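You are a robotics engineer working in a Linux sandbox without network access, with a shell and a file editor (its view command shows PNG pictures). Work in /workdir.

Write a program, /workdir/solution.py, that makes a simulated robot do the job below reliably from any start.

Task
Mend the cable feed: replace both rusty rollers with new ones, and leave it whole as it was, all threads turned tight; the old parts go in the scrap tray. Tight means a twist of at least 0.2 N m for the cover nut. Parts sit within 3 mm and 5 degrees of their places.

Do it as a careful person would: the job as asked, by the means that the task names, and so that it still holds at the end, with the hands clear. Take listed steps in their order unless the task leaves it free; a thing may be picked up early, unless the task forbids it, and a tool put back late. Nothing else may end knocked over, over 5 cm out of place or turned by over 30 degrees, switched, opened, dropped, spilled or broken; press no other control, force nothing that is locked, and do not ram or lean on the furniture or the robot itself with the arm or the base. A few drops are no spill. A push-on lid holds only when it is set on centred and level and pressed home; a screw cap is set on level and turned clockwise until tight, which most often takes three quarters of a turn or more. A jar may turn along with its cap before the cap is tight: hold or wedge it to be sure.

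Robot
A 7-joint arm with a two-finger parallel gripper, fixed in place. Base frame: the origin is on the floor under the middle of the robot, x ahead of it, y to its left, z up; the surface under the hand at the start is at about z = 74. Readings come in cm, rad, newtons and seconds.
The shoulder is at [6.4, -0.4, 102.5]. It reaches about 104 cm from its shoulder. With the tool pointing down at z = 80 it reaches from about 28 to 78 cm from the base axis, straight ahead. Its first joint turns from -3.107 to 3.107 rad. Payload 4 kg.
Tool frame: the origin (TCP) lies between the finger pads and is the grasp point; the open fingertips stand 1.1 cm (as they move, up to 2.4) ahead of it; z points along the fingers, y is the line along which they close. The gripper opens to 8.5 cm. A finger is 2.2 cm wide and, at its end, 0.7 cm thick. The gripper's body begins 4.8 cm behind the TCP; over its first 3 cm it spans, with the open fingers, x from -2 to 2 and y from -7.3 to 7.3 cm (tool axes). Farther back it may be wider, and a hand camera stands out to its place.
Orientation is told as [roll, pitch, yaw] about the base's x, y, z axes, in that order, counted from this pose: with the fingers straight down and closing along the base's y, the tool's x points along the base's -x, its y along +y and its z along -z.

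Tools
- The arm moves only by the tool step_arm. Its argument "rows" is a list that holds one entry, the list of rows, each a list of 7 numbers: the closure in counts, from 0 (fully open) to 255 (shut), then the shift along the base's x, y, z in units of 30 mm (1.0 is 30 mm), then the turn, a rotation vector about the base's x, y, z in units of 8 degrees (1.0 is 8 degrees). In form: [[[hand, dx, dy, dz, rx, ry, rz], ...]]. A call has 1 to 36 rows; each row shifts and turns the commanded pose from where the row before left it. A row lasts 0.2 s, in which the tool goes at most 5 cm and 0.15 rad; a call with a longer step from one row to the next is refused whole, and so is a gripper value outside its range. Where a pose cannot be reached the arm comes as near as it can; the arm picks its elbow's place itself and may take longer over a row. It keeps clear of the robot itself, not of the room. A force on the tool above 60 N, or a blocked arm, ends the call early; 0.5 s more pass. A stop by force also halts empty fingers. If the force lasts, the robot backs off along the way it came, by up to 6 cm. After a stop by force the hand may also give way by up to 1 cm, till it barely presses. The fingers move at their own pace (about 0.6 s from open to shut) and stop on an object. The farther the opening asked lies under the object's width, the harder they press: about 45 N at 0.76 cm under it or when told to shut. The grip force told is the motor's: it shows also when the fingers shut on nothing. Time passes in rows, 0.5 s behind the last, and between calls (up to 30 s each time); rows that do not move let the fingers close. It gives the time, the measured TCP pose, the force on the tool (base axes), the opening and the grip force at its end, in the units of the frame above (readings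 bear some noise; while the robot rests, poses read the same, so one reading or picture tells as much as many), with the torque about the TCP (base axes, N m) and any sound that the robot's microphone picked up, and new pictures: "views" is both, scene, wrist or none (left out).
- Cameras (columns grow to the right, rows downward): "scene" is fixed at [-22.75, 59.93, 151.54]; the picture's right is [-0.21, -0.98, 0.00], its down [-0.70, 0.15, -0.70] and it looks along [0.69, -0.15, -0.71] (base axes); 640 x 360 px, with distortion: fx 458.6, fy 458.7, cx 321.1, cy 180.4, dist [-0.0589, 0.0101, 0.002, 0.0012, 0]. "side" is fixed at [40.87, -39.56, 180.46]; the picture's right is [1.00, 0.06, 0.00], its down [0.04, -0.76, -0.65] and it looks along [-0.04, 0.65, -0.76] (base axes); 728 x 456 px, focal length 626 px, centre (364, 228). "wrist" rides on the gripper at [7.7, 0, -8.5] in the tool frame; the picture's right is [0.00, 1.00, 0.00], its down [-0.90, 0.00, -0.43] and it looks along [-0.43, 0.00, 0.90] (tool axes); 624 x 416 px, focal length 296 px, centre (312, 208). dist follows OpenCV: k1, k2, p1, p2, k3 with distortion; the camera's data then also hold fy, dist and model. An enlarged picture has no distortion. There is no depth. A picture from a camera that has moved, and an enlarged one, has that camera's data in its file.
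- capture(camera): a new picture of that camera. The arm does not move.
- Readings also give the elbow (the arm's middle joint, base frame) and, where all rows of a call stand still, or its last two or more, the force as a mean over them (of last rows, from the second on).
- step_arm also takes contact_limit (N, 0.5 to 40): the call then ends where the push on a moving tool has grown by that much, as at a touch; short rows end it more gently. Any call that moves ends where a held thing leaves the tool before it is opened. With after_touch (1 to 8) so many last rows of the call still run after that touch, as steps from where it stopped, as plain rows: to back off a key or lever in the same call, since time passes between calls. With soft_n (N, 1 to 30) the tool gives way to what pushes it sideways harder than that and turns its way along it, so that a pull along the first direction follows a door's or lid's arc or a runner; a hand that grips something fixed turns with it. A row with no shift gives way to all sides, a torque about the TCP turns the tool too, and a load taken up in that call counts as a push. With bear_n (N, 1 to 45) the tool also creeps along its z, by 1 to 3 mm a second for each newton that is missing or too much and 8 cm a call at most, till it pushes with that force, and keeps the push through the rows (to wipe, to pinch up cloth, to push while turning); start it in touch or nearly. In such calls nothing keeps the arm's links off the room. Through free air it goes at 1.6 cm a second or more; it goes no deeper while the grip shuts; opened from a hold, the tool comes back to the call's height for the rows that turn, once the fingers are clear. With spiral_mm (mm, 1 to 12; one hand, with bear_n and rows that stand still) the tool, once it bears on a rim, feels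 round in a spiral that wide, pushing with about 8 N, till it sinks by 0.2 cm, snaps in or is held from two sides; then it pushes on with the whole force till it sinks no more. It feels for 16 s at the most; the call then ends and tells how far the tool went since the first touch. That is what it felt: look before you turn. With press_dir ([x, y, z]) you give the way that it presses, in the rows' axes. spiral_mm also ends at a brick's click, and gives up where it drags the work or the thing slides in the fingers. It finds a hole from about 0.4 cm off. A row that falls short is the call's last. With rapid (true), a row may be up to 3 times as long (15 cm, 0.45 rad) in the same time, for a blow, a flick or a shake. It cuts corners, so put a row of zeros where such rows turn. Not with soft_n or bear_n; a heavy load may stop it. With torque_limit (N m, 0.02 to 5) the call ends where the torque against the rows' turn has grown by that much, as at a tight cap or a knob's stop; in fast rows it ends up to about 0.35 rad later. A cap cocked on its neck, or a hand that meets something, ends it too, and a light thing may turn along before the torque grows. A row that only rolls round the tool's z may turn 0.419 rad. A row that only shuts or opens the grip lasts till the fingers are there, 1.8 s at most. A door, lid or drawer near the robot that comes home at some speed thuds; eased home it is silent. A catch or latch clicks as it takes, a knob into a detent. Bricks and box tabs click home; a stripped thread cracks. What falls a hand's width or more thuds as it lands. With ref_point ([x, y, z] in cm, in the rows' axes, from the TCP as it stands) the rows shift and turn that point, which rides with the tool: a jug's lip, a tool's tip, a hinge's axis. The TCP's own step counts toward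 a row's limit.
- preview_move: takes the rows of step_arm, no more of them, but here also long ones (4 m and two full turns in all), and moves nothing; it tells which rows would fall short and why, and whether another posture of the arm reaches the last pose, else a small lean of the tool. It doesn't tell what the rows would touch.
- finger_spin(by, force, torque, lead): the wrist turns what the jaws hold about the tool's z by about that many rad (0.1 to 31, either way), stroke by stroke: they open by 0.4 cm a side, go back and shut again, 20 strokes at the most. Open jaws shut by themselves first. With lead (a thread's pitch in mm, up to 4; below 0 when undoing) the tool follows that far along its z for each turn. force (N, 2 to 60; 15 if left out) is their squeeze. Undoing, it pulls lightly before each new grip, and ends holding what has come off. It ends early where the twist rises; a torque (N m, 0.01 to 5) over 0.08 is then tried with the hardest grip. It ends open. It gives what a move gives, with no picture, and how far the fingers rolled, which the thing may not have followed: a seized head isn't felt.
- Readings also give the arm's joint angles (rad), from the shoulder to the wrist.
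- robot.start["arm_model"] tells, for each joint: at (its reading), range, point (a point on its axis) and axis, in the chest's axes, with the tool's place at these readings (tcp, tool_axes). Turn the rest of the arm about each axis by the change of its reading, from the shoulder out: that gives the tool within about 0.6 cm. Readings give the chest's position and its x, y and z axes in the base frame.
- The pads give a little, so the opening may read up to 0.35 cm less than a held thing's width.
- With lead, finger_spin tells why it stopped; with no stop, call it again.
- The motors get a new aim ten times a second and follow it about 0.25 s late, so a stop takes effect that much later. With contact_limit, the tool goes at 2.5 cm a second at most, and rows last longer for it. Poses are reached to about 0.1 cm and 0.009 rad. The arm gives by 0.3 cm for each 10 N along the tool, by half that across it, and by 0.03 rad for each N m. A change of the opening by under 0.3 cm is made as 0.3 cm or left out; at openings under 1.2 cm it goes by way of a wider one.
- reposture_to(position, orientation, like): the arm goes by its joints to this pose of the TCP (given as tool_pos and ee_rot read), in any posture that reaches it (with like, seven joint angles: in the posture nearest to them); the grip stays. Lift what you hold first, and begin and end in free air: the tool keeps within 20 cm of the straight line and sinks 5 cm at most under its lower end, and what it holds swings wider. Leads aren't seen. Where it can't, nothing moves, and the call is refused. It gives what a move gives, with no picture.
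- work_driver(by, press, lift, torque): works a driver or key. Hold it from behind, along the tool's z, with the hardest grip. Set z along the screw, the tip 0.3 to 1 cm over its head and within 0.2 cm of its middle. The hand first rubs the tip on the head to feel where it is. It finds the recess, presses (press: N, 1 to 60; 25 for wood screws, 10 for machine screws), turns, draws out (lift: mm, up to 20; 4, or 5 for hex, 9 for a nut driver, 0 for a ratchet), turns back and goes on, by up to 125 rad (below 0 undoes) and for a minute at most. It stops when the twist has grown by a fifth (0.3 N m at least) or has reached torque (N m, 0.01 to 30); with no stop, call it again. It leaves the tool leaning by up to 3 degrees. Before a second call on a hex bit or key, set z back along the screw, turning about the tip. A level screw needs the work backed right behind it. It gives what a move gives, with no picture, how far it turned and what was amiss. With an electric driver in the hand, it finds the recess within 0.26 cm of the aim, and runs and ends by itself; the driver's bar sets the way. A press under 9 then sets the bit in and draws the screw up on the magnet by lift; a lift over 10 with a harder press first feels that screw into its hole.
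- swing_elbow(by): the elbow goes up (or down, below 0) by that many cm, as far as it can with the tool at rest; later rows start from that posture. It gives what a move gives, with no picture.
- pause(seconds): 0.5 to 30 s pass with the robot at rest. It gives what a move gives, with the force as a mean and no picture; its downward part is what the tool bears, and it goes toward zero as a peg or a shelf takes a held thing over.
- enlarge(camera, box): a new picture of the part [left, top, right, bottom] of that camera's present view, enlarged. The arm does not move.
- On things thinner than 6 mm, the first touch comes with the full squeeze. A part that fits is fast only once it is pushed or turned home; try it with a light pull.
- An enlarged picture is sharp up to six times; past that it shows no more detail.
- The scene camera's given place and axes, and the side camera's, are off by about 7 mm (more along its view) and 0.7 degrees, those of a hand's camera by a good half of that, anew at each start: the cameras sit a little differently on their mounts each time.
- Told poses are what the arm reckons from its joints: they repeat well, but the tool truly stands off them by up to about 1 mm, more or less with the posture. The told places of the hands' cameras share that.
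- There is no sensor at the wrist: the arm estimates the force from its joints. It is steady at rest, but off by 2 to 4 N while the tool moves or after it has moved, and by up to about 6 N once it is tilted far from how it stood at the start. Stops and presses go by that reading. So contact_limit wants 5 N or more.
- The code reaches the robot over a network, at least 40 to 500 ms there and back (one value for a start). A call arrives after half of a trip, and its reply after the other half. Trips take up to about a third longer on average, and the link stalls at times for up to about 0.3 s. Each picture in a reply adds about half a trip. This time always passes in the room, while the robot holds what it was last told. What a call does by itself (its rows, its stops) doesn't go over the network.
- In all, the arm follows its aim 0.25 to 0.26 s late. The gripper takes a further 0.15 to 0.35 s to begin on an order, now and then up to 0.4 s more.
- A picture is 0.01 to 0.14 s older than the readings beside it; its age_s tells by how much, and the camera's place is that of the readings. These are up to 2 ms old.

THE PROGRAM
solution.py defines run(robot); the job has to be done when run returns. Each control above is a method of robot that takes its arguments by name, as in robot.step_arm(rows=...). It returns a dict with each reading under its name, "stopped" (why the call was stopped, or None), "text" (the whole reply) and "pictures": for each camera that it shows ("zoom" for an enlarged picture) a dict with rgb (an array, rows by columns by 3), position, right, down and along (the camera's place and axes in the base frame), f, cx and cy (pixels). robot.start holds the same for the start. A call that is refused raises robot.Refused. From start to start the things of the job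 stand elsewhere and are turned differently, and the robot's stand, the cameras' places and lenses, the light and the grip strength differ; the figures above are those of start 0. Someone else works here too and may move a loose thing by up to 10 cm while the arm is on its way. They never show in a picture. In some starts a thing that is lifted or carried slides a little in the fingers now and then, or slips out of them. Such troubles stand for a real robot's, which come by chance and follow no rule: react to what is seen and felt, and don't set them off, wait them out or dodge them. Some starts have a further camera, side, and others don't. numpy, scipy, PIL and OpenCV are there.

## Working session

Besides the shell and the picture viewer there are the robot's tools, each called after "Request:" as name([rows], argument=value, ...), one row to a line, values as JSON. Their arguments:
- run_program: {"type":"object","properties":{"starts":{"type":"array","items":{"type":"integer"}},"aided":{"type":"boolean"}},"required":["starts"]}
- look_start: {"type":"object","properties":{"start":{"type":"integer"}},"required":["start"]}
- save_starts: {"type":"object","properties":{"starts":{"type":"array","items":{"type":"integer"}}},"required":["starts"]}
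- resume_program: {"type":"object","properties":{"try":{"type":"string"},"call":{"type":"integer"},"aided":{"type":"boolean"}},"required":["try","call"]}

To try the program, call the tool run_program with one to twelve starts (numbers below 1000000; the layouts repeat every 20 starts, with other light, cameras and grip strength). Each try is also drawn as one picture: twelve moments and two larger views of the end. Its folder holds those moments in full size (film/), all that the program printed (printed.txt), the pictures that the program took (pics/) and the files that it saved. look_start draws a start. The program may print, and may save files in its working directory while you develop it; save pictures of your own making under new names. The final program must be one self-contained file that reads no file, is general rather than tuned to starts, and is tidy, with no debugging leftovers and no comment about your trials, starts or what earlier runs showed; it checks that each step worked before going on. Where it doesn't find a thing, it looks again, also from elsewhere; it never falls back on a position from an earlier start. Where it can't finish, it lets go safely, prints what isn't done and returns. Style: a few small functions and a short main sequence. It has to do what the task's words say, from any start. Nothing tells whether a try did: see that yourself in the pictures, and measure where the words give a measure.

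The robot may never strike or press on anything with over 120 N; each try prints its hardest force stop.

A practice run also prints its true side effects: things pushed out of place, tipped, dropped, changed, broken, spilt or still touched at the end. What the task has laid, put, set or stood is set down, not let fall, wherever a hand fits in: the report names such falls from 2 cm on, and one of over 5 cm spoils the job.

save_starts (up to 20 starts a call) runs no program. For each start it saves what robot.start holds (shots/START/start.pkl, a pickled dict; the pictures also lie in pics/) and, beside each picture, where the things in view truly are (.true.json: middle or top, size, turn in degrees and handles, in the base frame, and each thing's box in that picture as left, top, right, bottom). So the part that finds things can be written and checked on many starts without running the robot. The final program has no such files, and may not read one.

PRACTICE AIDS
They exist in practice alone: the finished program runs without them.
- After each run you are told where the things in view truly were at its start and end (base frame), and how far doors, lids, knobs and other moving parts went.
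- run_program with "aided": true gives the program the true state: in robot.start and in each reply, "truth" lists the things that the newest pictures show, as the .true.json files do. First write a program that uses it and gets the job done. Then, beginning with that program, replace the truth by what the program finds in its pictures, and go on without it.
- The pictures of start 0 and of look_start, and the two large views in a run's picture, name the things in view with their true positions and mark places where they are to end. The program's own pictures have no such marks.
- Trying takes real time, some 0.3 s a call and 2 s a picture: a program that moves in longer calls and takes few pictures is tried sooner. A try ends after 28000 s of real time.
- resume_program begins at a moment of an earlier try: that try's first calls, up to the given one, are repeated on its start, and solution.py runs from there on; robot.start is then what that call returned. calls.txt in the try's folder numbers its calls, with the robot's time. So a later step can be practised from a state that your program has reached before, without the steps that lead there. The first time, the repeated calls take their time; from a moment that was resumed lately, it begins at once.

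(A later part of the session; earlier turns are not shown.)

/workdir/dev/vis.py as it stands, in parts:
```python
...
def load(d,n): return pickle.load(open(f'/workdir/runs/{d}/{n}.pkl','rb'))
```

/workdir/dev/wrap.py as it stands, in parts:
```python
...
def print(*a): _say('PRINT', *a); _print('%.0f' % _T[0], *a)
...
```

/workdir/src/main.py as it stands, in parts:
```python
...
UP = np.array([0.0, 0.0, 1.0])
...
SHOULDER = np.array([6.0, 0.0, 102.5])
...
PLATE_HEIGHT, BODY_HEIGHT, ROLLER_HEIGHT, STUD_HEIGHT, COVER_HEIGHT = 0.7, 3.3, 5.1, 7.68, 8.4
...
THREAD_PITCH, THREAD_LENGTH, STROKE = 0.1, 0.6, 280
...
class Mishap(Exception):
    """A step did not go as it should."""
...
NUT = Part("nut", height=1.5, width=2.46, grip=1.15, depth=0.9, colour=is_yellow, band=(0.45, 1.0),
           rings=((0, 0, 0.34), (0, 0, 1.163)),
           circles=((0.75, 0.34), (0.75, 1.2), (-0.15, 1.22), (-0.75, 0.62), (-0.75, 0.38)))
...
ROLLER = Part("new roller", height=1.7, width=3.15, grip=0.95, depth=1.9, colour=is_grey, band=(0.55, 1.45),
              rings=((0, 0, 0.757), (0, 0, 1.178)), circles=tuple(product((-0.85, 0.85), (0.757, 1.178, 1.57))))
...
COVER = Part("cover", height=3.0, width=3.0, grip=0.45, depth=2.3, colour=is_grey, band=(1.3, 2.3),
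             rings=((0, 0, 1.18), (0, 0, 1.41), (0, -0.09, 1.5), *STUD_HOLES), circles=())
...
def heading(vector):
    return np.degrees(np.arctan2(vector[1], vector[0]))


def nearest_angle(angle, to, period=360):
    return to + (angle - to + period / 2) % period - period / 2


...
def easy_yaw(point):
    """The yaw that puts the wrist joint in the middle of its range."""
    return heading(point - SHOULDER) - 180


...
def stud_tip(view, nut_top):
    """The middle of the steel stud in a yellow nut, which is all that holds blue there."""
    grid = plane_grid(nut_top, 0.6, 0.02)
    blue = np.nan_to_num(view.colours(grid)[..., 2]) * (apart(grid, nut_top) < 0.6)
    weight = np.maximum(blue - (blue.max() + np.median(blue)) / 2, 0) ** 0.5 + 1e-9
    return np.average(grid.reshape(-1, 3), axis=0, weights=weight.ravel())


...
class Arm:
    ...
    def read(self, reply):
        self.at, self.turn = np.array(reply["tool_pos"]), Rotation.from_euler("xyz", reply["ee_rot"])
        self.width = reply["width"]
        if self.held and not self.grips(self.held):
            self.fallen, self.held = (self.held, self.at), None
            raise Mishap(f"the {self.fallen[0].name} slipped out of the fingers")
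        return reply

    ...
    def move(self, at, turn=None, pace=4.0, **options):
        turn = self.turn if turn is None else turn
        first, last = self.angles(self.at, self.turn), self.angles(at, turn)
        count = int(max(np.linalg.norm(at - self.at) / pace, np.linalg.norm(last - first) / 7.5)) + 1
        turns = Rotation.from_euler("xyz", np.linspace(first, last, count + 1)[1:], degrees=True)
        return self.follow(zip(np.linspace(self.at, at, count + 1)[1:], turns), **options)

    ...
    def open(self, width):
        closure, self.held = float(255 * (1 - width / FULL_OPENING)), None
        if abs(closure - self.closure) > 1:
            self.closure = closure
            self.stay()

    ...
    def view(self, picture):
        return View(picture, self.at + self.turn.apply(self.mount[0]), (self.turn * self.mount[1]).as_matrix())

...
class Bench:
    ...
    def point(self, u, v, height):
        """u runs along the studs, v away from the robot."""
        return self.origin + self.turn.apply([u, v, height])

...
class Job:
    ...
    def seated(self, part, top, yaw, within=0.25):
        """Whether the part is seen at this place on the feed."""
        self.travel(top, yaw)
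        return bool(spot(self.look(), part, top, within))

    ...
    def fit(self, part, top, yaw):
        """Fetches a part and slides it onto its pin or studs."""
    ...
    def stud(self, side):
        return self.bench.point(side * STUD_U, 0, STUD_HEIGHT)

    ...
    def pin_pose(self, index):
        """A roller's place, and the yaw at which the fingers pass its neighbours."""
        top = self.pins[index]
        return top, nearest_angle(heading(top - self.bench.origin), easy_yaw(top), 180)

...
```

```bash
cd /workdir && sed -n 381,760p src/main.py
```

```text
    def feel(self, at, turn=None):
        """Moves slowly and tells whether it met something. The force reading is rough, so it takes two stops."""
        return all(self.move(at, turn, pace=0.25, contact_limit=7) for _ in range(2))

    def roll(self, angle, rise=0.0, **options):
        shares = np.linspace(0, 1, int(abs(angle) / 22) + 2)[1:]
        return self.follow([(self.at + share * rise * UP, yawed(share * angle) * self.turn) for share in shares],
                           **options)

    def stay(self, rows=1, **options):
        return self.read(self.robot.step_arm(rows=[[[self.closure, 0, 0, 0, 0, 0, 0]] * rows], **options))

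    def open(self, width):
        closure, self.held = float(255 * (1 - width / FULL_OPENING)), None
        if abs(closure - self.closure) > 1:
            self.closure = closure
            self.stay()

    def shut(self, part):
        self.closure = 255.0
        self.stay()
        if not self.grips(part):
            raise Mishap(f"the fingers did not close on the {part.name}")

    def unwind(self, at):
        """Goes to a pose in free air by the joints, with the elbow up and the wrist joint centred."""
        yaw = nearest_angle(easy_yaw(at), 0)
        like = [float(np.radians(heading(at - SHOULDER))), 0.3, 0, 1.55, 0, 1.3, 0]
        self.read(self.robot.reposture_to(position=at.tolist(), orientation=[0, 0, float(np.radians(yaw))], like=like))

    def view(self, picture):
        return View(picture, self.at + self.turn.apply(self.mount[0]), (self.turn * self.mount[1]).as_matrix())

    def look(self):
        return self.view(self.stay(views="wrist")["pictures"]["wrist"])

    def hold(self):
        """Where the held part's top sits in the hand and how it is turned there; None if it is not to be seen."""
        part = self.held
        self.stay()
        middles = self.at - self.turn.apply(np.outer(part.grip + np.arange(0, 2.1, 0.5), UP))
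        leans = np.outer(np.arange(-36, 37, 6), [0, 1, 0])
        box = [110, 116, 514, 385] if part is COVER else [192, 176, 432, 336]
        view = self.view(self.robot.enlarge(camera="wrist", box=box)["pictures"]["zoom"])
        top, turn, quality = leaning_pose(view, part, middles, self.turn, leans, (0.5, 0.5, 0.5, 0, 10))
        return (self.turn.inv().apply(top - self.at), self.turn.inv() * turn) if quality > 0.45 else None

    def calibrate(self, sightings, studs):
        """Corrects the camera's mount so that all sightings of the two stud tips agree; returns the tips."""
        offset, axes = self.mount
        at, turns, rays, index = (np.array(column) for column in zip(*sightings))
        turns = Rotation.from_quat(turns)

        def mount(x):
            return offset + x[:3], axes * Rotation.from_rotvec(x[3:6], degrees=True)

        def tips(x):
            return np.c_[x[6:10].reshape(2, 2), np.full(2, x[10])]

        def misfit(x):
            eyes, sights = at + turns.apply(mount(x)[0]), (turns * mount(x)[1]).apply(rays)
            miss = eyes + sights * ((x[10] - eyes[:, 2]) / sights[:, 2])[:, None] - tips(x)[index]
            return np.r_[miss[:, :2].ravel(), apart(*tips(x)) - 2 * STUD_U, 0.05 * x[:6],
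                         0.2 * (x[10] - ROUGH_BENCH_Z - STUD_HEIGHT)]

        first = least_squares(misfit, np.r_[np.zeros(6), studs[:, :2].ravel(), studs[0, 2]])
        fit = least_squares(misfit, first.x, loss="cauchy", f_scale=0.04)
        if len(sightings) < 8 or np.median(abs(fit.fun)) > 0.05:
            raise Mishap("the views of the feed do not agree")
        self.mount = mount(fit.x)
        return tips(fit.x)


# ---------------------------------------------------------------- the bench

class Bench:
    """The feed's frame, and a map of where the bench around it is bare."""
    HALF, STEP = 50, 0.4

    def __init__(self, studs):
        self.origin = studs.mean(0) - STUD_HEIGHT * UP
        self.yaw = nearest_angle(heading(np.cross(studs[1] - studs[0], UP)), easy_yaw(self.origin), 180)
        self.turn = yawed(self.yaw + 90)
        self.grid = plane_grid(self.origin, self.HALF, self.STEP)
        self.bare, self.once_bare = np.zeros((2, *self.grid.shape[:2]), bool)
        self.last_seen = {NUT: [], ROLLER: [], RUSTY: [], COVER: []}
        self.cover_place, self.snags = None, []

    def point(self, u, v, height):
        """u runs along the studs, v away from the robot."""
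        return self.origin + self.turn.apply([u, v, height])

    def local(self, points):
        return (points - self.origin) @ self.turn.as_matrix()

    def above(self, point, height):
        return at_height(point, self.origin[2] + height)

    def note(self, view):
        """Updates the map from that part of a picture which the fingers never cover."""
        colours = view.colours(self.grid)
        seen = np.isfinite(colours[..., 0]) & (view.pixels(self.grid)[..., 1] < FINGER_ROW)
        self.bare[seen] = ndimage.binary_opening(is_wood(colours), np.ones((3, 3)))[seen]
        self.once_bare |= ndimage.binary_opening(self.bare, iterations=4)

    def sample(self, field, points):
        cells = (points - self.origin)[..., 1::-1] / self.STEP + len(field) // 2
        return ndimage.map_coordinates(field, np.moveaxis(cells, -1, 0), order=1, mode="nearest")

    def room(self, points, apart_from=None):
        """The distance to the nearest thing on the bench, or to its edge; below zero over them."""
        taken = ndimage.binary_opening(~self.bare, np.ones((2, 2)), border_value=1)
        for top in sum(self.last_seen.values(), []):
            taken |= apart(self.grid, top) < 1.6
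        if apart_from is not None:
            taken &= apart(self.grid, apart_from) > 2.4
        distance = ndimage.distance_transform_edt(~taken) - ndimage.distance_transform_edt(taken)
        return self.sample(distance * self.STEP, points)

    def feed_room(self, points, level=0.0):
        """The distance to the nearest piece of the feed that is higher than level; below zero inside it."""
        u, v, _ = np.moveaxis(abs(self.local(points)), -1, 0)
        pieces = ((PLATE_HEIGHT, np.maximum(u - PLATE_HALF_SIZE[0], v - PLATE_HALF_SIZE[1])),
                  (BODY_HEIGHT, np.maximum(0.56 * u + 0.83 * v, v) - 4.15), (ROLLER_HEIGHT, np.hypot(u, v) - 3.5),
                  (STUD_HEIGHT, np.hypot(u - STUD_U, v) - 1.2), (np.inf, np.hypot(u, v) - 1.5))
        return np.min([distance for height, distance in pieces if height > level], axis=0)

    def headroom(self, points):
        """The distance to whatever is large enough to be tall; below zero over it."""
        core = ndimage.distance_transform_edt(~self.once_bare) * self.STEP > 7.5
        return self.sample(ndimage.distance_transform_edt(~core) * self.STEP - 7.5, points)

    def is_loose(self, point):
        """Whether a thing seen here lies on the bench, rather than on the feed or in the background."""
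        return self.headroom(point[None])[0] > 0 and self.feed_room(point) > 0.6

    def could_rest(self, part, middles, axes):
        """Whether a part could lie in these poses: on the feed, or low over the open bench."""
        foot = self.local(middles)[:, 2] - (abs(axes[:, 2]) * part.height + apart(axes, 0) * part.width) / 2
        ground = np.select([self.feed_room(middles, PLATE_HEIGHT) < 0, self.feed_room(middles) < 0],
                           [BODY_HEIGHT, PLATE_HEIGHT])
        return (foot > ground - 0.5) & ((ground > 0) | (foot < TRAY_RIM + 0.4)) & (self.headroom(middles) > 0)

    def carry_height(self, point, yaw):
        """A held part goes no higher than the feed calls for, so that a fall does it little harm."""
        room = self.feed_room(point + yawed(yaw).apply(FINGER_OUTLINE), BODY_HEIGHT).min()
        return np.clip(TRAVEL_HEIGHT - 1.5 * (room - 1.8), CARRY_HEIGHT, TRAVEL_HEIGHT)

    def clear_yaw(self, top):
        """The yaw that keeps fingers, hand and camera clearest of the things around a part."""
        twists = np.arange(-150, 151, 5)
        yaws = easy_yaw(top) + twists
        turns = yawed(yaws[:, None]).as_matrix().transpose(0, 2, 1)
        room = self.feed_room(top + FINGER_OUTLINE @ turns, self.local(top)[2] - 1.4)
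        if self.feed_room(top) > 0:
            room = np.minimum(room, self.room(top + FINGER_OUTLINE @ turns, top))
        fingers = (np.clip(1.0 - room, 0, 3) ** 2).sum(1)
        hand = np.maximum(2.0 - self.headroom(top + HAND_OUTLINE @ turns), 0).sum(1)
        failed = sum(abs(nearest_angle(yaws - yaw, 0, 180)) < 18 for place, yaw in self.snags if apart(place, top) < 1)
        return yaws[(fingers + hand + 0.02 * abs(twists) + 100 * failed).argmin()]

    def parking(self, part, near, leaning=False):
        """The top of a part on a bare place near a point, on the robot's side. A leaning hand needs more space."""
        spread = self.grid[:, :, None] + np.outer([-4.5, 0, 4.5], self.turn.apply([1, 0, 0]))
        if part is COVER:
            room = self.room(spread).min(2)
        else:
            room = np.minimum(self.room(self.grid), apart(spread, self.cover_place).min(2) - 2.5)
        reach = apart(self.grid, SHOULDER)
        handy = (self.local(self.grid)[..., 1] < 0) & (room > 3.6) & (33 < reach) & (reach < 67)
        if leaning:
            handy &= (44 < reach) & (reach < 62) & (self.feed_room(self.grid, BODY_HEIGHT) > 12)
        merit = 10 * handy + np.minimum(room, 5.5) - 0.08 * apart(self.grid, near)
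        return self.grid.reshape(-1, 3)[merit.argmax()] + part.height * UP

    def tray(self, view):
        """The middle of the largest green patch on the bench, the yaw of its short side and its size, or None."""
        grid = plane_grid(self.origin + TRAY_RIM * UP, self.HALF, 0.2)
        green = ndimage.binary_opening(is_green(view.colours(grid)), iterations=2)
        labels, count = ndimage.label(ndimage.binary_dilation(green, iterations=8))
        areas = np.bincount(labels[green], minlength=count + 1)
        if areas.max() < 300:
            return None
        middle, size, yaw = cv2.minAreaRect(np.float32(grid[green & (labels == areas.argmax())][:, :2]))
        return self.above(middle, TRAY_FLOOR), yaw + 90 * (size[0] > size[1]), np.sort(size)[::-1]


# ---------------------------------------------------------------- the job

class Job:
    def __init__(self, robot):
        self.robot, self.arm, self.bench = robot, Arm(robot), None
        self.tray_place, self.pins, self.scrapped, self.tight = None, [], [], set()

    # ------------------------------------------------ getting about and looking

    def hop(self, point, yaw, height):
        """Goes straight to a height over a point; with a part in the hand, at the height for carrying it."""
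        arm, bench = self.arm, self.bench
        if not arm.held:
            return arm.go(bench.above(point, height), yaw)
        yaw = nearest_angle(yaw, easy_yaw(point))
        count = int(max(apart(point, arm.at) / 2.2, abs(yaw - arm.yaw) / 7.5)) + 1
        path = [(bench.above(at, bench.carry_height(at, angle)), angle)
                for at, angle in zip(np.linspace(arm.at, point, count + 1), np.linspace(arm.yaw, yaw, count + 1))]
        if abs(path[0][0][2] - arm.at[2]) > 0.5:
            arm.go(*path[0])
        arm.follow((at, upright(at, angle)) for at, angle in path[1:])

    def travel(self, point, yaw, height=TRAVEL_HEIGHT):
        """Goes over a point. Behind the feed stands the leaflet, so long ways and turns pass in front of it."""
        arm, bench = self.arm, self.bench
        if not arm.held and bench.local(arm.at)[2] < TRAVEL_HEIGHT - 0.5:
            self.hop(arm.at, arm.yaw, TRAVEL_HEIGHT)
        if apart(point, arm.at) > 3 or abs(nearest_angle(yaw - arm.yaw, 0)) > 20:
            for end, end_yaw in ((arm.at, arm.yaw), (bench.above(point, height), yaw)):
                u, v, end_height = bench.local(end)
                if v > 3:
                    self.hop(bench.point(u, 0, 0), end_yaw, end_height)
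        self.hop(point, yaw, height)

    def look(self):
        view = self.arm.look()
        if not self.arm.held:
            self.bench.note(view)
        return view

    def survey(self):
        """Yields views that together cover the bench: first one round, then more from other places."""
        for u, v, twist in ((0, -2, 0), (-18, -2, -90), (18, -2, 90), (-15, -8, 0), (15, -8, 0),
                            (-28, 0, -60), (6, -6, -90), (-6, -6, 90), (26, 0, 60)):
            self.travel(self.bench.point(u, v, 0), self.bench.yaw + twist, SURVEY_HEIGHT)
            yield self.look()

    def loose(self, view, part, around, reach):
        return [top for top in spot(view, part, self.bench.above(around, part.height), reach)
                if self.bench.is_loose(top) and all(apart(top, scrap) > 2 for scrap in self.scrapped)]

    def seated(self, part, top, yaw, within=0.25):
        """Whether the part is seen at this place on the feed."""
        self.travel(top, yaw)
        return bool(spot(self.look(), part, top, within))

    def likely_places(self, part):
        while self.bench.last_seen[part]:
            yield self.bench.last_seen[part].pop()
        for view in self.survey():
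            yield from self.loose(view, part, self.bench.origin, 45)

    def find(self, part):
        """Looks for a part on the bench until it is seen from right above; returns its top and a yaw to take it."""
        for place in self.likely_places(part):
            self.travel(place, self.bench.yaw if part is COVER else self.bench.clear_yaw(place))
            view = self.look()
            for top in self.loose(view, part, place, 12):
                return standing_pose(view, part, top, self.bench.yaw if part is COVER else self.bench.clear_yaw(top))
        self.arm.fallen = part, self.bench.origin
        raise Mishap(f"no {part.name} stands on the bench")

    def tray_places(self):
        for _ in range(3):
            if self.tray_place is not None:
                yield self.tray_place
        for view in self.survey():
            tray = self.bench.tray(view)
            if tray:
                yield tray[:2]

    def find_tray(self):
        """Looks at the whole tray from above and notes what lies in it; returns its middle and yaw."""
        for middle, yaw in self.tray_places():
            yaw = nearest_angle(yaw, easy_yaw(middle), 180)
            self.travel(middle + yawed(yaw).apply([3, 0, 0]), yaw)
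            view = self.look()
            tray = self.bench.tray(view)
            self.tray_place = tray and tray[:2]
            if tray and (abs(tray[2] - TRAY_SIZE - 0.3) < 1.2).all():
                middle, yaw = self.tray_place
                if not self.arm.held:
                    self.scrapped = [top for top in spot(view, RUSTY, middle + RUSTY.height * UP, 7)
                                     if (abs(yawed(-yaw).apply(top - middle)[1::-1]) < TRAY_SIZE / 2).all()]
                return middle, nearest_angle(yaw, self.arm.yaw, 180)
        raise Mishap("the scrap tray is not to be seen")

    def seats(self, part):
        """Where the tops of the nuts, or of the three rollers, sit on the feed."""
        if part is NUT:
            return [self.stud(side) + THREAD_LENGTH / 2 * UP for side in (-1, 1)]
        return [*self.pins, 3 * self.bench.point(0, 0, ROLLER_HEIGHT) - sum(self.pins)]

    def find_fallen(self, part, place):
        """Looks round a place from three sides, then again from close by; returns the part's middle and axis."""
        bench = self.bench
        for reach, height, least in ((12, 16, 0.14), (1.5, TRAVEL_HEIGHT, 0.17)):
            views = []
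            for twist in (-110, 0, 110):
                self.travel(place, easy_yaw(place) + twist, height)
                views.append(self.look())
            seated = [top for top in self.seats(part) if any(spot(view, part, top, 0.5) for view in views)]
            others = [(part, top) for top in seated + self.scrapped + bench.last_seen[part]]
            others += [(COVER, top) for view in views for top in self.loose(view, COVER, place, reach + 3)]
            for view, other in product(views, others):
                view.hide(*other)
            box = bench.above(place - reach, 0.6), bench.above(place + reach, COVER_HEIGHT + 1)
            place, axis, score = lying_pose(views, part, *box, partial(bench.could_rest, part))
            if score < least:
                return None
        return place, axis

    # ------------------------------------------------ taking and putting

    def straddle(self, part, top, yaw, gap, pitch=0):
        """Lowers the open fingers round a part from above it, at least far enough for a shallow grip."""
        grip = top + part.grip * UP
        self.arm.open(part.width + gap)
        blocked = any(self.arm.feel(grip + over * UP, upright(grip, yaw) * pitched(pitch)) for over in (2.2, 0))
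        if blocked and self.arm.at[2] > grip[2] + 0.6:
            self.bench.snags.append((top, yaw))
            raise Mishap(f"the fingers met something over the {part.name}")

    def lift(self, part):
        """Draws a gripped part straight up out of its seat. Tells whether it came free."""
        self.arm.held = part
        if self.arm.move(self.arm.at + (part.depth + 0.8) * UP, pace=0.4, contact_limit=12):
            self.arm.held = None
        return self.arm.held is part

    def take(self, part, top, yaw, gap, pitch=0):
        self.straddle(part, top, yaw, gap, pitch)
        self.arm.shut(part)
        if not self.lift(part):
            raise Mishap(f"the {part.name} did not come free")

    def pick(self, part):
        """Takes a part from the bench. It may have been moved, so the last look is from close by."""
        for _ in range(TRIES):
            self.arm.open(part.width + 1.6)
            top, yaw = self.find(part)
            self.travel(top, yaw)
            self.arm.go(top + (part.grip + 4.5) * UP, yaw)
            view = self.arm.look()
            for close in spot(view, part, top, 1.5):
                if part is NUT and spot(view, UPTURNED_NUT, close, 0.5):
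                    self.arm.fallen = part, close
                    raise Mishap("the nut lies upside down")
                return self.take(part, *standing_pose(view, part, close, yaw), gap=1.6)
            self.bench.last_seen[part].append(top)
        raise Mishap(f"the {part.name} is not where it was seen")

    def lower(self, top, yaw, depth, hold):
        """Lowers the held part, level, till it touches. Returns the TCP's height at which it is home."""
        offset, tilt = hold
        turn = yawed(yaw) * tilt.inv()
        home = top - turn.apply(offset)
        self.arm.move(home + (depth + 1.6) * UP, turn)
        self.arm.move(home + (depth + 0.6) * UP, turn)
        self.arm.feel(self.arm.at - (depth + 0.9) * UP)
        return home[2]

    def set_down(self, top, yaw):
        """Stands the held part on the bench or in the tray."""
        part = self.arm.held
        self.travel(top, yaw)
        hold = self.arm.hold()
        home = self.lower(top, yaw, 0.4 if hold else 1.5, hold or (-part.grip * UP, LEVEL))
        if self.arm.at[2] > home + (0.7 if hold else 2.0):
            raise Mishap(f"something is in the way of the {part.name}")
        self.arm.open(part.width + 1.0)

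    def park(self):
        """Puts the held part on a free place. One that had fallen is not yet known to stand upright there."""
        part = self.arm.held
        top = self.bench.parking(part, self.arm.at)
        self.bench.bare &= apart(self.bench.grid, top) > part.width / 2
        self.set_down(top, self.bench.yaw if part is COVER else self.bench.clear_yaw(top))
        if self.arm.fallen:
            self.arm.fallen = part, top
        else:
            self.bench.last_seen[part].append(top)
```

```bash
cd /workdir && sed -n 761,1100p src/main.py; cat dev/wrap.py; cat dev/build.sh
```

```text
        self.travel(top, self.arm.yaw)
        self.look()

    def tip(self, part, middle, axis):
        """Takes a part across its axis and puts it down with the hand leaning, up to 75 degrees nearer to upright."""
        arm, bench, top = self.arm, self.bench, middle + part.height / 2 * UP
        tilt, twist = np.degrees(np.arccos(axis[2])), nearest_angle(heading(-axis) - easy_yaw(top), 0)
        yaw = easy_yaw(top) + np.clip(twist, -150, 150) if 25 < tilt < 155 else bench.clear_yaw(top)
        pitch = -15 if tilt > 75 and bench.feed_room(top, BODY_HEIGHT) > 10 else 0
        self.travel(top, yaw)
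        self.take(part, top, yaw, 1.6, pitch)
        place = bench.above(bench.parking(part, bench.point(-20, -5, 0), leaning=True), part.width / 2)
        yaw = easy_yaw(place) + 60 * np.sign(bench.local(place)[0])
        self.travel(place, yaw)
        self.lower(place, yaw, 0.6, (pitched(-pitch).apply(middle - top - part.grip * UP), pitched(-min(tilt, 60))))
        arm.open(part.width + 1.0)
        arm.fallen = part, place
        self.withdraw()

    def stand_up(self, part, place):
        """Stands a fallen part upright on the bench. Tells whether it was found near the place."""
        for _ in range(TRIES):
            found = self.find_fallen(part, place)
            if not found:
                return False
            middle, axis = found
            if part is not NUT:
                axis = axis * np.sign(axis @ (UP + 0.5 * unit(at_height(middle - SHOULDER, 0))))
            top = middle + part.height / 2 * UP
            if axis[2] < 0.9:
                self.tip(part, middle, axis)
            elif self.bench.is_loose(top) and self.bench.local(top)[2] < part.height + 0.3:
                self.bench.last_seen[part].append(self.bench.above(top, part.height))
                return True
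            else:
                self.travel(top, self.bench.clear_yaw(top))
                self.take(part, top, self.arm.yaw, gap=1.6)
                self.park()
            place = self.arm.fallen[1]
        raise Mishap(f"the {part.name} does not stand upright")

    def recover(self):
        """After a slip, a small part is back in its seat or lies somewhere, most likely close by."""
        part, place = self.arm.fallen
        if part is not COVER and not any(apart(top, place) < 1 and self.seated(part, top, self.arm.yaw, 0.6)
                                         for top in self.seats(part)):
            elsewhere = [self.bench.point(u, -6, 0) for u in (0, -20, 20)]
            if not any(self.stand_up(part, around) for around in (place, *elsewhere)):
                print(f"The fallen {part.name} is not to be seen.")
        self.arm.fallen = None

    def fit(self, part, top, yaw):
        """Fetches a part and slides it onto its pin or studs."""
        self.pick(part)
        self.travel(top, yaw)
        hold = self.arm.hold()
        if not hold or abs(hold[0][0]) > 0.7 or lean(hold[1]) > 7:
            raise Mishap(f"the {part.name} sits askew in the fingers")
        home = self.lower(top, yaw, part.depth, hold)
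        if self.arm.at[2] > home + 0.3:
            self.arm.stay(3, bear_n=8, spiral_mm=4)
        if abs(self.arm.at[2] - home) > 0.35:
            raise Mishap(f"the {part.name} did not slide home")
        self.arm.open(part.width + 0.8)

    def withdraw(self):
        """Raises the empty hand clear of everything and brings the arm back to its easiest posture."""
        if self.bench:
            self.travel(self.arm.at, self.arm.yaw, SURVEY_HEIGHT)
            self.arm.unwind(self.bench.point(self.bench.local(self.arm.at)[0] / 2, -4, SURVEY_HEIGHT))

    def let_go(self):
        """Puts down whatever the hand holds and withdraws. Tells whether it could."""
        for _ in range(TRIES):
            try:
                if self.arm.held:
                    self.park()
                self.arm.open(max(self.arm.width + 0.8, 3.4) if self.arm.closure == 255 else self.arm.width)
                self.withdraw()
                return True
            except (Mishap, self.robot.Refused) as mishap:
                print("While letting go:", mishap)
        return False

    # ------------------------------------------------ the steps

    def glimpse_feed(self):
        """Sweeps the camera over the bench till it sees two nuts with the cover's boss between them."""
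        bearing = red_bearing(self.robot.start)
        for swing, radius in ((0, 55), (0, 45), (20, 50), (-20, 50), (45, 45), (-45, 45)):
            place = at_height(SHOULDER + yawed(bearing + swing).apply([radius, 0, 0]), ROUGH_BENCH_Z + 35)
            self.arm.unwind(place)
            view = self.arm.look()
            for nuts in combinations(spot(view, NUT, at_height(place, ROUGH_BENCH_Z + STUD_HEIGHT), 40), 2):
                boss = np.mean(nuts, axis=0) + (COVER_HEIGHT - STUD_HEIGHT) * UP
                if abs(apart(*nuts) - 2 * STUD_U) < 0.8 and spot(view, COVER, boss, 1):
                    return np.array(nuts)
        raise Mishap("the feed is not to be seen")

    def find_feed(self):
        """Finds the studs and calibrates the hand camera on them, from all sides, two heights and leaning."""
        arm, studs, sightings = self.arm, self.glimpse_feed(), []
        rough = Bench(studs)
        for twist, roll, over in ((0, 0, 17), (-120, 0, 8), (-45, 0, 6), (0, -22, 8), (0, 22, 8), (45, 0, 6), (120, 0, 8)):
            turn = yawed(rough.yaw + twist) * Rotation.from_euler("x", roll, degrees=True)
            arm.move(studs.mean(0) + turn.apply(over * UP), turn)
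            view = arm.look()
            for index, stud in enumerate(studs):
                for top in spot(view, NUT, stud, 2):
                    sightings.append((arm.at, arm.turn.as_quat(), (stud_tip(view, top) - view.position) @ view.axes, index))
        self.bench = Bench(arm.calibrate(sightings, studs))

    def find_supplies(self):
        """Maps the bench, notes the tray and the new rollers, and keeps a place free for the cover."""
        rollers = self.bench.last_seen[ROLLER]
        for count, view in enumerate(self.survey(), 1):
            for top in self.loose(view, ROLLER, self.bench.origin, 45):
                if all(apart(top, known) > 2.5 for known in rollers):
                    rollers.append(top)
            tray = self.bench.tray(view)
            if tray and (self.tray_place is None or tray[2].prod() > 0.9 * TRAY_SIZE.prod()):
                self.tray_place = tray[:2]
            if count >= 3 and len(rollers) >= 2 and self.tray_place:
                self.bench.cover_place = self.bench.parking(COVER, self.bench.origin)
                return
        raise Mishap("the tray or the new rollers are not to be seen")

    def stud(self, side):
        return self.bench.point(side * STUD_U, 0, STUD_HEIGHT)

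    def nut_on(self, side):
        return self.seated(NUT, self.stud(side) + 0.3 * UP, self.bench.yaw, within=0.6)

    def nut_top(self, side):
        """Looks how high the nut stands on its stud."""
        stud = self.stud(side)
        self.travel(stud, self.arm.yaw)
        view = self.look()
        for seen in spot(view, NUT, stud, 0.8):
            seen, _ = standing_pose(view, NUT, seen, 0)
            ray = seen - view.position
            return at_height(stud, stud[2] + ray[2] * (stud - seen)[:2] @ ray[:2] / (ray[:2] @ ray[:2]))
        raise Mishap("there is no nut on the stud")

    def regrip_nut(self, stud, twist):
        self.arm.open(NUT.width + 0.85)
        self.arm.roll(easy_yaw(stud) + twist - self.arm.yaw)
        if apart(self.arm.at, stud) > 0.06:
            self.arm.move(at_height(stud, self.arm.at[2]), yawed(self.arm.yaw))
        self.arm.shut(NUT)

    def remove_nut(self, side):
        stud, rise = self.stud(side), THREAD_PITCH * STROKE / 360
        self.travel(stud, easy_yaw(stud) - STROKE / 2)
        self.straddle(NUT, self.nut_top(side), self.arm.yaw, gap=0.85)
        self.arm.shut(NUT)
        for stroke in range(1, 14):
            self.arm.roll(STROKE, rise)
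            if stroke * rise > THREAD_LENGTH and self.lift(NUT):
                return self.park()
            self.regrip_nut(stud, -STROKE / 2)
        raise Mishap("the nut did not come off")

    def remove_cover(self):
        top = self.bench.point(0, 0, COVER_HEIGHT)
        self.travel(top, self.bench.yaw)
        self.take(COVER, top, self.bench.yaw, gap=1.4)
        self.park()

    def cover_on(self):
        return self.seated(COVER, self.bench.point(0, 0, COVER_HEIGHT), self.bench.yaw)

    def find_rusty(self):
        middle = self.bench.point(0, 0, ROLLER_HEIGHT)
        for twist in (0, 50, -50):
            self.travel(middle + yawed(self.bench.yaw + twist).apply([3, 0, 0]), self.bench.yaw + twist)
            view = self.look()
            self.pins = [standing_pose(view, RUSTY, top, 0)[0] for top in spot(view, RUSTY, middle, 3)]
            if len(self.pins) == 2:
                return
        raise Mishap("two rusty rollers are not to be seen")

    def pin_pose(self, index):
        """A roller's place, and the yaw at which the fingers pass its neighbours."""
        top = self.pins[index]
        return top, nearest_angle(heading(top - self.bench.origin), easy_yaw(top), 180)

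    def scrap_roller(self, index):
        if self.seated(RUSTY, *self.pin_pose(index), within=0.6):
            self.take(RUSTY, *self.pin_pose(index), gap=0.75)
        else:
            self.pick(RUSTY)
        middle, yaw = self.find_tray()
        slots = middle + yawed(yaw).apply([(x, y, RUSTY.height) for y in (0, -2.5, 2.5) for x in (-2.5, 2.5)])
        self.set_down(max(slots, key=lambda slot: min([4.5] + [apart(slot, top) for top in self.scrapped])), yaw)

    def in_tray(self, count):
        self.find_tray()
        return len(self.scrapped) >= count

    def tighten_nut(self, side):
        """Runs the nut down with long strokes of the wrist and turns it tight. As the torque reading is rough,
        a last short turn follows, as firm as the fingers can make it."""
        arm, stud = self.arm, self.stud(side)
        self.travel(stud, easy_yaw(stud) + STROKE / 2)
        self.straddle(NUT, self.nut_top(side), arm.yaw, gap=0.85)
        for _ in range(7):
            self.regrip_nut(stud, STROKE / 2)
            if arm.roll(-STROKE, -THREAD_PITCH * STROKE / 360, torque_limit=TIGHT_TORQUE):
                break
        self.regrip_nut(stud, 0)
        for _ in range(3):
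            reply = arm.read(self.robot.finger_spin(by=12, force=30, lead=10 * THREAD_PITCH, torque=TIGHT_TORQUE))
            arm.closure = 255 * (1 - arm.width / FULL_OPENING)
            if "rose to the torque" in reply["text"]:
                self.regrip_nut(stud, 30)
                arm.roll(-60)
                arm.open(NUT.width + 0.85)
                return self.tight.add(side)
        raise Mishap("the nut did not come tight")

    def nut_tight(self, side):
        return side in self.tight and self.nut_top(side)[2] < self.stud(side)[2] + THREAD_LENGTH / 2

    def steps(self):
        """Each step's name, its action, and the check that it has worked (None: the action checks itself)."""
        yield "find the feed", self.find_feed, None
        yield "find the tray and the new rollers", self.find_supplies, None
        for side in (-1, 1):
            yield "take off a nut", partial(self.remove_nut, side), lambda side=side: not self.nut_on(side)
        yield "take off the cover", self.remove_cover, lambda: not self.cover_on()
        yield "find the rusty rollers", self.find_rusty, None
        for index in (0, 1):
            yield "scrap a rusty roller", partial(self.scrap_roller, index), partial(self.in_tray, index + 1)
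        for index in (0, 1):
            yield ("fit a new roller", lambda index=index: self.fit(ROLLER, *self.pin_pose(index)),
                   lambda index=index: self.seated(ROLLER, *self.pin_pose(index)))
        yield ("fit the cover", lambda: self.fit(COVER, self.bench.point(0, 0, COVER_HEIGHT), self.bench.yaw),
               self.cover_on)
        for side in (-1, 1):
            yield ("put on a nut", lambda side=side: self.fit(NUT, self.stud(side) + THREAD_LENGTH * UP, self.bench.yaw),
                   partial(self.nut_on, side))
            yield "tighten a nut", partial(self.tighten_nut, side), partial(self.nut_tight, side)

    def achieve(self, name, action, check):
        """Repeats an action till its check holds, and puts things in order between the attempts."""
        for attempt in range(TRIES + 2):
            try:
                if attempt:
                    if not self.let_go() and self.arm.held:
                        return False
                    if self.arm.fallen:
                        self.recover()
                    if check and check():
                        return True
                action()
                if not check or check():
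                    return True
            except (Mishap, self.robot.Refused) as mishap:
                print(f"{name}: {mishap}")
        return False


def run(robot):
    job = Job(robot)
    steps = list(job.steps())
    while steps and job.achieve(*steps[0]):
        steps.pop(0)
    job.let_go()
    print("Not done: " + ", ".join(name for name, *_ in steps) if steps else "The feed is mended.")


# ======== development wrapper (not part of the final program)
import pickle as _pk, time as _tm, traceback as _tb
np.set_printoptions(precision=2, suppress=True, legacy='1.25', linewidth=200)
_LOG = []; _SEEN = []; _OUT = []; _T = [0.0, 0]; _print = print
def _say(*a): _OUT.append('%6.1f #%d ' % tuple(_T) + ' '.join(str(x) for x in a))
def print(*a): _say('PRINT', *a); _print('%.0f' % _T[0], *a)
class _Proxy:
    def __init__(s, robot):
        s._r = robot; s.start = robot.start; s.Refused = robot.Refused; s._keep('start', {}, robot.start)
    def _keep(s, name, kw, r):
        q = dict(r); q['pictures'] = {k: {**p, 'rgb': cv2.imencode('.png', p['rgb'][:, :, ::-1])[1]} for k, p in (r.get('pictures') or {}).items()}
        _LOG.append((name, kw, q)); _T[:] = [r.get('time', _T[0]), len(_LOG) - 1]
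        if 'tool_pos' in r:
            extra = [l[:150] for l in r['text'].split('\n') if l.split(':')[0] not in ('time','tool_pos','ee_rot','force','moment','width','finger_force','joint angles','elbow','chest position','chest axes','mean force') and not l.startswith('joints allow')]
            extra = ['TOUCH' if 'changed by as much' in l else l for l in extra]
            _say('   .', name[:6], len(kw['rows'][0]) if 'rows' in kw else '', {k: v for k, v in kw.items() if k not in ('rows', 'like', 'position', 'orientation')} or '', r['tool_pos'], np.degrees(r['ee_rot']).round(1), 'F', r['force'], 'Mz', r['moment'][2], 'w', r['width'], r['finger_force'], *extra)
        for t in r.get('truth') or []:
            if 'centre' not in t: continue
            old = [o for o in _SEEN if o[0] == t['name'] and np.linalg.norm(np.array(o[1]) - t['centre']) < 0.35 and abs(o[2] - t.get('tilt', 0)) < 4]
            if not old and t['name'] not in ('scrap', 'leaflet'):
                _SEEN.append((t['name'], t['centre'], t.get('tilt', 0))); _say('TRUTH', t['name'], t['centre'], 'yaw', t.get('yaw'), 'tilt', t.get('tilt'), 'inhand' if 'tool_pos' not in r or np.linalg.norm(np.array(r['tool_pos']) - t['centre']) < 3 else '')
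    def __getattr__(s, name):
        f = getattr(s._r, name)
        def call(**kw):
            try: r = f(**kw)
            except s.Refused as e:
                _LOG.append((name, kw, {'refused': str(e)})); _say('REFUSED', name, e); raise
            s._keep(name, kw, r); return r
        return call
def _fmt(x):
    if isinstance(x, Part): return x.name
    if isinstance(x, Rotation): return 'R' + str(x.as_euler('xyz', degrees=True).round(1))
    if isinstance(x, list) and x and isinstance(x[0], View): return '_'
    if isinstance(x, (list, tuple)): return '(' + ','.join(map(_fmt, x[:6])) + ')'
    if isinstance(x, float): return '%.2f' % x
    if isinstance(x, (np.ndarray, int, bool, str, type(None), np.bool_)): return str(x).replace('\n', '')[:90]
    return '_'
def _trace(owner, name):
    f = getattr(owner, name) if owner else globals()[name]
    def g(*a, **k):
        r = f(*a, **k); _say(name, *[_fmt(x) for x in a if _fmt(x) != '_'], '->', _fmt(r)); return r
    setattr(owner, name, g) if owner else globals().__setitem__(name, g)
for _o, _ns in ((None, 'spot standing_pose red_bearing lying_pose'), (Arm, 'hold'), (Bench, 'tray parking clear_yaw'), (Job, 'achieve lower nut_top glimpse_feed tip stand_up')):
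    for _n in _ns.split(): _trace(_o, _n)
_cal = Arm.calibrate
def _calibrate(s, sightings, studs):
    m = s.mount; r = _cal(s, sightings, studs)
    res = []
    for at, q, ray, i in sightings:
        t = Rotation.from_quat(q); e = at + t.apply(s.mount[0]); d = (t * s.mount[1]).apply(ray); res.append(apart(e + d * (r[0, 2] - e[2]) / d[2], r[i]))
    _say('calibrate', len(sightings), r.ravel(), 'sep', apart(*r).round(3), 'dmount', s.mount[0] - m[0], (m[1].inv() * s.mount[1]).as_rotvec(degrees=True), 'res', np.array(res)); return r
Arm.calibrate = _calibrate
_run = run
def run(robot):
    try: _run(_Proxy(robot))
    except Exception: _say('CRASH', _tb.format_exc()); _print(_tb.format_exc()[-600:])
    finally:
        _pk.dump(_LOG, open('log.pkl', 'wb')); open('log.txt', 'w').write('\n'.join(_OUT) + '\n')
#!/bin/bash
# usage: build.sh [extra file]
cd /workdir && cat src/main.py dev/wrap.py $1 > solution.py && python3 -c "import solution"
```

```bash
cd /workdir && awk 'length>120 {print FILENAME": "FNR": "length}' src/main.py; python3 -m pyflakes src/main.py 2>&1 | head; ls; ls runs 2>/dev/null | tail -5; ls -d */ ; cat dev/lg.py
```

```text
src/main.py: 864: 123
src/main.py: 870: 124
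src/main.py: 1001: 121
python3.13: No module named pyflakes
dev
pics
runs
shots
solution.py
src
start0
tmp
023_start48
023_start49
023_start50
023_start51
023_start52
dev/
pics/
runs/
shots/
src/
start0/
tmp/
import sys,re,pickle,numpy as np
run,lo,hi=sys.argv[1],int(sys.argv[2]),int(sys.argv[3]); log=pickle.load(open(f'/workdir/runs/{run}/log.pkl','rb'))
for l in open(f'/workdir/runs/{run}/log.txt'):
    m=re.match(r'\s*[\d.]+ #(\d+)',l)
    if m and lo<=int(m[1])<=hi and 'OUTCOME  found' not in l:
        l=re.sub(r' Mz \S+','',l.rstrip()).replace('array','').replace("{'contact_limit': 7}",'CL').replace("{'views': 'wrist'}",'V')
        j=log[int(m[1])][2].get('joint_angles') or log[int(m[1])][2].get('joint angles')
        print(l[:230], np.degrees(j).round().astype(int).tolist() if len(sys.argv)>4 and '  . ' in l and j else '')
```

```bash
cd /workdir && python3 dev/lg.py 023_start49 0 8 j; grep -l "REFUSED" runs/*/log.txt | while read f; do echo $f; grep REFUSED $f | head -3 | cut -c1-300; done; python3 - <<'E'
import pickle
log=pickle.load(open('/workdir/runs/023_start49/log.pkl','rb'))
for n,k,r in log[:5]:
    print(n,k,{a:b for a,b in r.items() if a in('refused','tool_pos','ee_rot','text')})
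E
```

```text
   0.0 #0    . start   [45.81, -4.37, 108.19] [-0.1  0.   0. ] F [0.0, 0.0, 0.0] w 8.52 0.0 [121, -43, 79, 87, 43, 100, 142]
   0.0 #0 TRUTH feed roller [43.6, 36.5, 78.2] yaw -45.0 tilt 0 
   0.0 #0 TRUTH feed roller [33.1, 34.2, 74.8] yaw -80.0 tilt 0 
   0.0 #0 TRUTH feed roller [31.4, 50.1, 74.8] yaw -24.0 tilt 0 
   0.0 #0 TRUTH feed cover [42.1, 35.0, 80.9] yaw -45.0 tilt 0 
   0.0 #0 TRUTH cover nut [38.4, 38.7, 80.9] yaw -45.0 tilt 0 
   0.0 #0 TRUTH cover nut [45.7, 31.3, 80.9] yaw -45.0 tilt 0 
   0.0 #0 TRUTH rusty roller [40.0, 35.6, 78.2] yaw -45.0 tilt 0 
   0.0 #0 TRUTH rusty roller [42.6, 32.9, 78.2] yaw -45.0 tilt 0 
   0.0 #0 TRUTH scrap tray [57.1, 19.1, 75.4] yaw -28.0 tilt 0 
   0.0 #0 red_bearing -> 39.32 
   0.0 #0 REFUSED reposture_to it found no way there; nothing moved 
   0.0 #0 PRINT find the feed: it found no way there; nothing moved 
   0.0 #0 red_bearing -> 39.32 
   8.0 #2    . repost   [48.56, 34.81, 108.94] [   0.     0.  -140.5] F [0.6, -0.4, -0.1] w 8.52 0.1 [46, 34, 16, 51, -9, 95, 6]
   8.7 #3    . step_a 1 V [48.55, 34.8, 108.97] [   0.     0.  -140.4] F [0.6, -0.5, -0.3] w 8.52 0.0 [46, 34, 16, 51, -9, 95, 6]
   8.7 #3 spot nut [48.55 34.85 81.68] 40 -> ([45.45 30.85 81.68],[37.95 38.25 81.68]) 
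   8.7 #3 spot cover [41.7  34.55 82.4 ] 1 -> ([41.82 34.49 82.4 ]) 
   8.7 #3 glimpse_feed -> [[45.45 30.85 81.68] [37.95 38.25 81.68]] 
  10.8 #4    . step_a 4  [41.68, 34.56, 98.66] [   0.2    0.  -134.9] F [0.8, -0.4, 0.4] w 8.52 0.1 [52, 28, 13, 81, -6, 72, 6]
  11.6 #5    . step_a 1 V [41.66, 34.56, 98.67] [   0.1   -0.1 -134.9] F [0.9, -0.1, 0.4] w 8.52 0.0 [52, 28, 13, 81, -6, 72, 6]
  11.6 #5 spot nut [45.45 30.85 81.68] 2 -> ([45.57 30.97 81.68]) 
  11.6 #5 spot nut [37.95 38.25 81.68] 2 -> ([38.07 38.31 81.68]) 
  15.5 #6    . step_a 16  [41.75, 34.62, 89.72] [ -0.2   0.2 105.3] F [0.3, -0.2, 1.7] w 8.52 0.1 [68, 37, 40, 90, -26, 62, -97]
  16.4 #7    . step_a 1 V [41.73, 34.59, 89.76] [ -0.2   0.2 105.3] F [-0.1, -1.1, 1.0] w 8.52 0.0 [68, 37, 40, 90, -26, 62, -97]
  16.4 #7 spot nut [45.45 30.85 81.68] 2 -> ([45.57 31.63 81.68]) 
  16.4 #7 spot nut [37.95 38.25 81.68] 2 -> ([38.01 39.09 81.68]) 
  19.3 #8    . step_a 11  [41.7, 34.5, 87.63] [   0.2    0.  -179.3] F [-1.3, -1.0, 0.3] w 8.52 0.1 [56, 36, 20, 91, -14, 56, -32]
runs/015_start21/log.txt
   0.0 #0 REFUSED reposture_to it found no way there; nothing moved
runs/023_start49/log.txt
   0.0 #0 REFUSED reposture_to it found no way there; nothing moved
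start {} {'text': 'time: 0.0\ntool_pos: [45.81, -4.37, 108.19]\nee_rot: [-0.002, 0.0, 0.0]\nforce: [0.0, 0.0, 0.0]\nmoment: [0.0, 0.0, 0.0]\nwidth: 8.52\nfinger_force: 0.0\njoint angles: [2.119, -0.759, 1.372, 1.527, 0.754, 1.738, 2.478]\nelbow: [21.69, -23.81, 133.4]\nchest position: [0.0, -0.01, 102.46]\nchest axes: [[1.0, 0.0002, 0.0], [-0.0002, 1.0, 0.0], [0.0, 0.0, 1.0]]', 'tool_pos': [45.81, -4.37, 108.19], 'ee_rot': [-0.002, 0.0, 0.0]}
reposture_to {'position': [48.547477514791126, 34.85272094296719, 109.0], 'orientation': [0, 0, -2.4552841039526223], 'like': [0.6863085496371709, 0.3, 0, 1.55, 0, 1.3, 0]} {'refused': 'it found no way there; nothing moved'}
reposture_to {'position': [48.547477514791126, 34.85272094296719, 109.0], 'orientation': [0, 0, -2.4552841039526223], 'like': [0.6863085496371709, 0.3, 0, 1.55, 0, 1.3, 0]} {'text': 'time: 8.0\ntool_pos: [48.56, 34.81, 108.94]\nee_rot: [0.0, 0.0, -2.452]\nforce: [0.6, -0.4, -0.1]\nmoment: [-0.08, -0.03, 0.03]\nwidth: 8.52\nfinger_force: 0.1\njoint angles: [0.805, 0.599, 0.272, 0.897, -0.152, 1.663, 0.098]\nelbow: [22.99, 16.82, 137.12]\nchest position: [0.0, -0.01, 102.46]\nchest axes: [[1.0, 0.0, 0.0], [0.0, 1.0, 0.0], [0.0, 0.0, 1.0]]', 'tool_pos': [48.56, 34.81, 108.94], 'ee_rot': [0.0, 0.0, -2.452]}
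step_arm {'rows': [[[0.0, 0, 0, 0, 0, 0, 0]]], 'views': 'wrist'} {'text': "time: 8.7\ntool_pos: [48.55, 34.8, 108.97]\nee_rot: [0.0, 0.0, -2.451]\nforce: [0.6, -0.5, -0.3]\nmean force: [0.59, -0.5, -0.24]\nmoment: [-0.07, -0.04, 0.03]\nwidth: 8.52\nfinger_force: 0.0\njoint angles: [0.805, 0.599, 0.272, 0.897, -0.152, 1.662, 0.098]\nelbow: [22.91, 16.79, 137.18]\njoints allow a turn about the tool's z of: [3.491, -3.316]\nchest position: [0.0, -0.01, 102.46]\nchest axes: [[1.0, 0.0, 0.0], [0.0, 1.0, 0.0], [0.0, 0.0, 1.0]]", 'tool_pos': [48.55, 34.8, 108.97], 'ee_rot': [0.0, 0.0, -2.451]}
step_arm {'rows': [[[0.0, -0.57, -0.02, -0.8566666666666666, 0.0, 0.0, 0.17904931097838228], [0.0, -0.5733333333333334, -0.02, -0.86, 0.0, 0.0, 0.18621128341751755], [0.0, -0.57, -0.023333333333333334, -0.8566666666666666, 0.0, 0.0, 0.17904931097838228], [0.0, -0.57, -0.02, -0.8566666666666666, 0.0, 0.0, 0.18621128341751755]]]} {'text': "time: 10.8\ntool_pos: [41.68, 34.56, 98.66]\nee_rot: [0.003, 0.0, -2.354]\nforce: [0.8, -0.4, 0.4]\nmoment: [0.02, 0.1, 0.03]\nwidth: 8.52\nfinger_force: 0.1\njoint angles: [0.906, 0.492, 0.222, 1.407, -0.106, 1.255, 0.11]\nelbow: [18.8, 15.38, 139.5]\njoints allow a turn about the tool's z of: [3.84, -3.84]\nchest position: [0.0, -0.01, 102.46]\nchest axes: [[1.0, 0.0, 0.0], [0.0, 1.0, 0.0], [0.0, 0.0, 1.0]]", 'tool_pos': [41.68, 34.56, 98.66], 'ee_rot': [0.003, 0.0, -2.354]}
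```

```bash
cd /workdir && cp src/main.py src/main_v4.py && python3 - <<'E'
p='src/main.py'; s=open(p).read()
def rep(a,b):
    global s
    assert s.count(a)==1,(s.count(a),a)
    s=s.replace(a,b)
rep('''        """Goes to a pose in free air by the joints, with the elbow up and the wrist joint centred."""
        yaw = nearest_angle(easy_yaw(at), 0)
        like = [float(np.radians(heading(at - SHOULDER))), 0.3, 0, 1.55, 0, 1.3, 0]
        self.read(self.robot.reposture_to(position=at.tolist(), orientation=[0, 0, float(np.radians(yaw))], like=like))
''','''        """Goes to a pose in free air by the joints, with the elbow up and the wrist joint centred.
        Where the robot finds no way there, it goes straight toward it and asks again."""
        orientation = [0, 0, float(np.radians(nearest_angle(easy_yaw(at), 0)))]
        like = [float(np.radians(heading(at - SHOULDER))), 0.3, 0, 1.55, 0, 1.3, 0]
        for _ in range(3):
            try:
                return self.read(self.robot.reposture_to(position=at.tolist(), orientation=orientation, like=like))
            except self.robot.Refused:
                self.move(self.at + (at - self.at) / 4)
        raise Mishap("the arm finds no way to its easiest posture")
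''')
rep('''        for twist, roll, over in ((0, 0, 17), (-120, 0, 8), (-45, 0, 6), (0, -22, 8), (0, 22, 8), (45, 0, 6), (120, 0, 8)):
''','''        for twist, roll, over in ((0, 0, 17), (-120, 0, 8), (-45, 0, 6), (0, -22, 8), (0, 22, 8),
                                  (45, 0, 6), (120, 0, 8)):
''')
rep('''                    sightings.append((arm.at, arm.turn.as_quat(), (stud_tip(view, top) - view.position) @ view.axes, index))
''','''                    ray = (stud_tip(view, top) - view.position) @ view.axes
                    sightings.append((arm.at, arm.turn.as_quat(), ray, index))
''')
rep('''        for index in (0, 1):
            yield ("fit a new roller", lambda index=index: self.fit(ROLLER, *self.pin_pose(index)),
                   lambda index=index: self.seated(ROLLER, *self.pin_pose(index)))
        yield ("fit the cover", lambda: self.fit(COVER, self.bench.point(0, 0, COVER_HEIGHT), self.bench.yaw),
               self.cover_on)
        for side in (-1, 1):
            yield ("put on a nut", lambda side=side: self.fit(NUT, self.stud(side) + THREAD_LENGTH * UP, self.bench.yaw),
                   partial(self.nut_on, side))
''','''        for index in (0, 1):
            yield "fit a new roller", partial(self.fit_roller, index), partial(self.roller_on, index)
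        yield "fit the cover", self.fit_cover, self.cover_on
        for side in (-1, 1):
            yield "put on a nut", partial(self.fit_nut, side), partial(self.nut_on, side)
''')
rep('''    def tighten_nut(self, side):
''','''    def fit_roller(self, index):
        self.fit(ROLLER, *self.pin_pose(index))

    def roller_on(self, index):
        return self.seated(ROLLER, *self.pin_pose(index))

    def fit_cover(self):
        self.fit(COVER, self.bench.point(0, 0, COVER_HEIGHT), self.bench.yaw)

    def fit_nut(self, side):
        self.fit(NUT, self.stud(side) + THREAD_LENGTH * UP, self.bench.yaw)

    def tighten_nut(self, side):
''')
open(p,'w').write(s)
E
awk 'length>120 {print FILENAME": "FNR": "length}' src/main.py
python3 - <<'E'
import ast,re,collections
src=open('/workdir/src/main.py').read(); t=ast.parse(src)
words=collections.Counter(re.findall(r'[A-Za-z_]\w*',src))
for n in ast.walk(t):
    if isinstance(n,(ast.FunctionDef,ast.ClassDef)) and words[n.name]<2: print('unused def',n.name)
    if isinstance(n,ast.FunctionDef):
        st={x.id for x in ast.walk(n) if isinstance(x,ast.Name) and isinstance(x.ctx,ast.Store)}|{a.arg for a in n.args.args}
        ld={x.id for x in ast.walk(n) if isinstance(x,ast.Name) and isinstance(x.ctx,ast.Load)}
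        u=st-ld-{'_','self'}
        if u: print(n.name,u)
for n in t.body:
    if isinstance(n,ast.Assign):
        for x in ast.walk(n):
            if isinstance(x,ast.Name) and isinstance(x.ctx,ast.Store) and words[x.id]<2: print('unused const',x.id)
    if isinstance(n,(ast.Import,ast.ImportFrom)):
        for a in n.names:
            if words[a.asname or a.name]<2: print('unused import',a.name)
E
cp src/main.py solution.py && python3 -c "import solution" && grep -n -i -E "truth|open\(['\"]|pickle|debug|trial" solution.py; wc -l solution.py
```

```text
1047 solution.py
```

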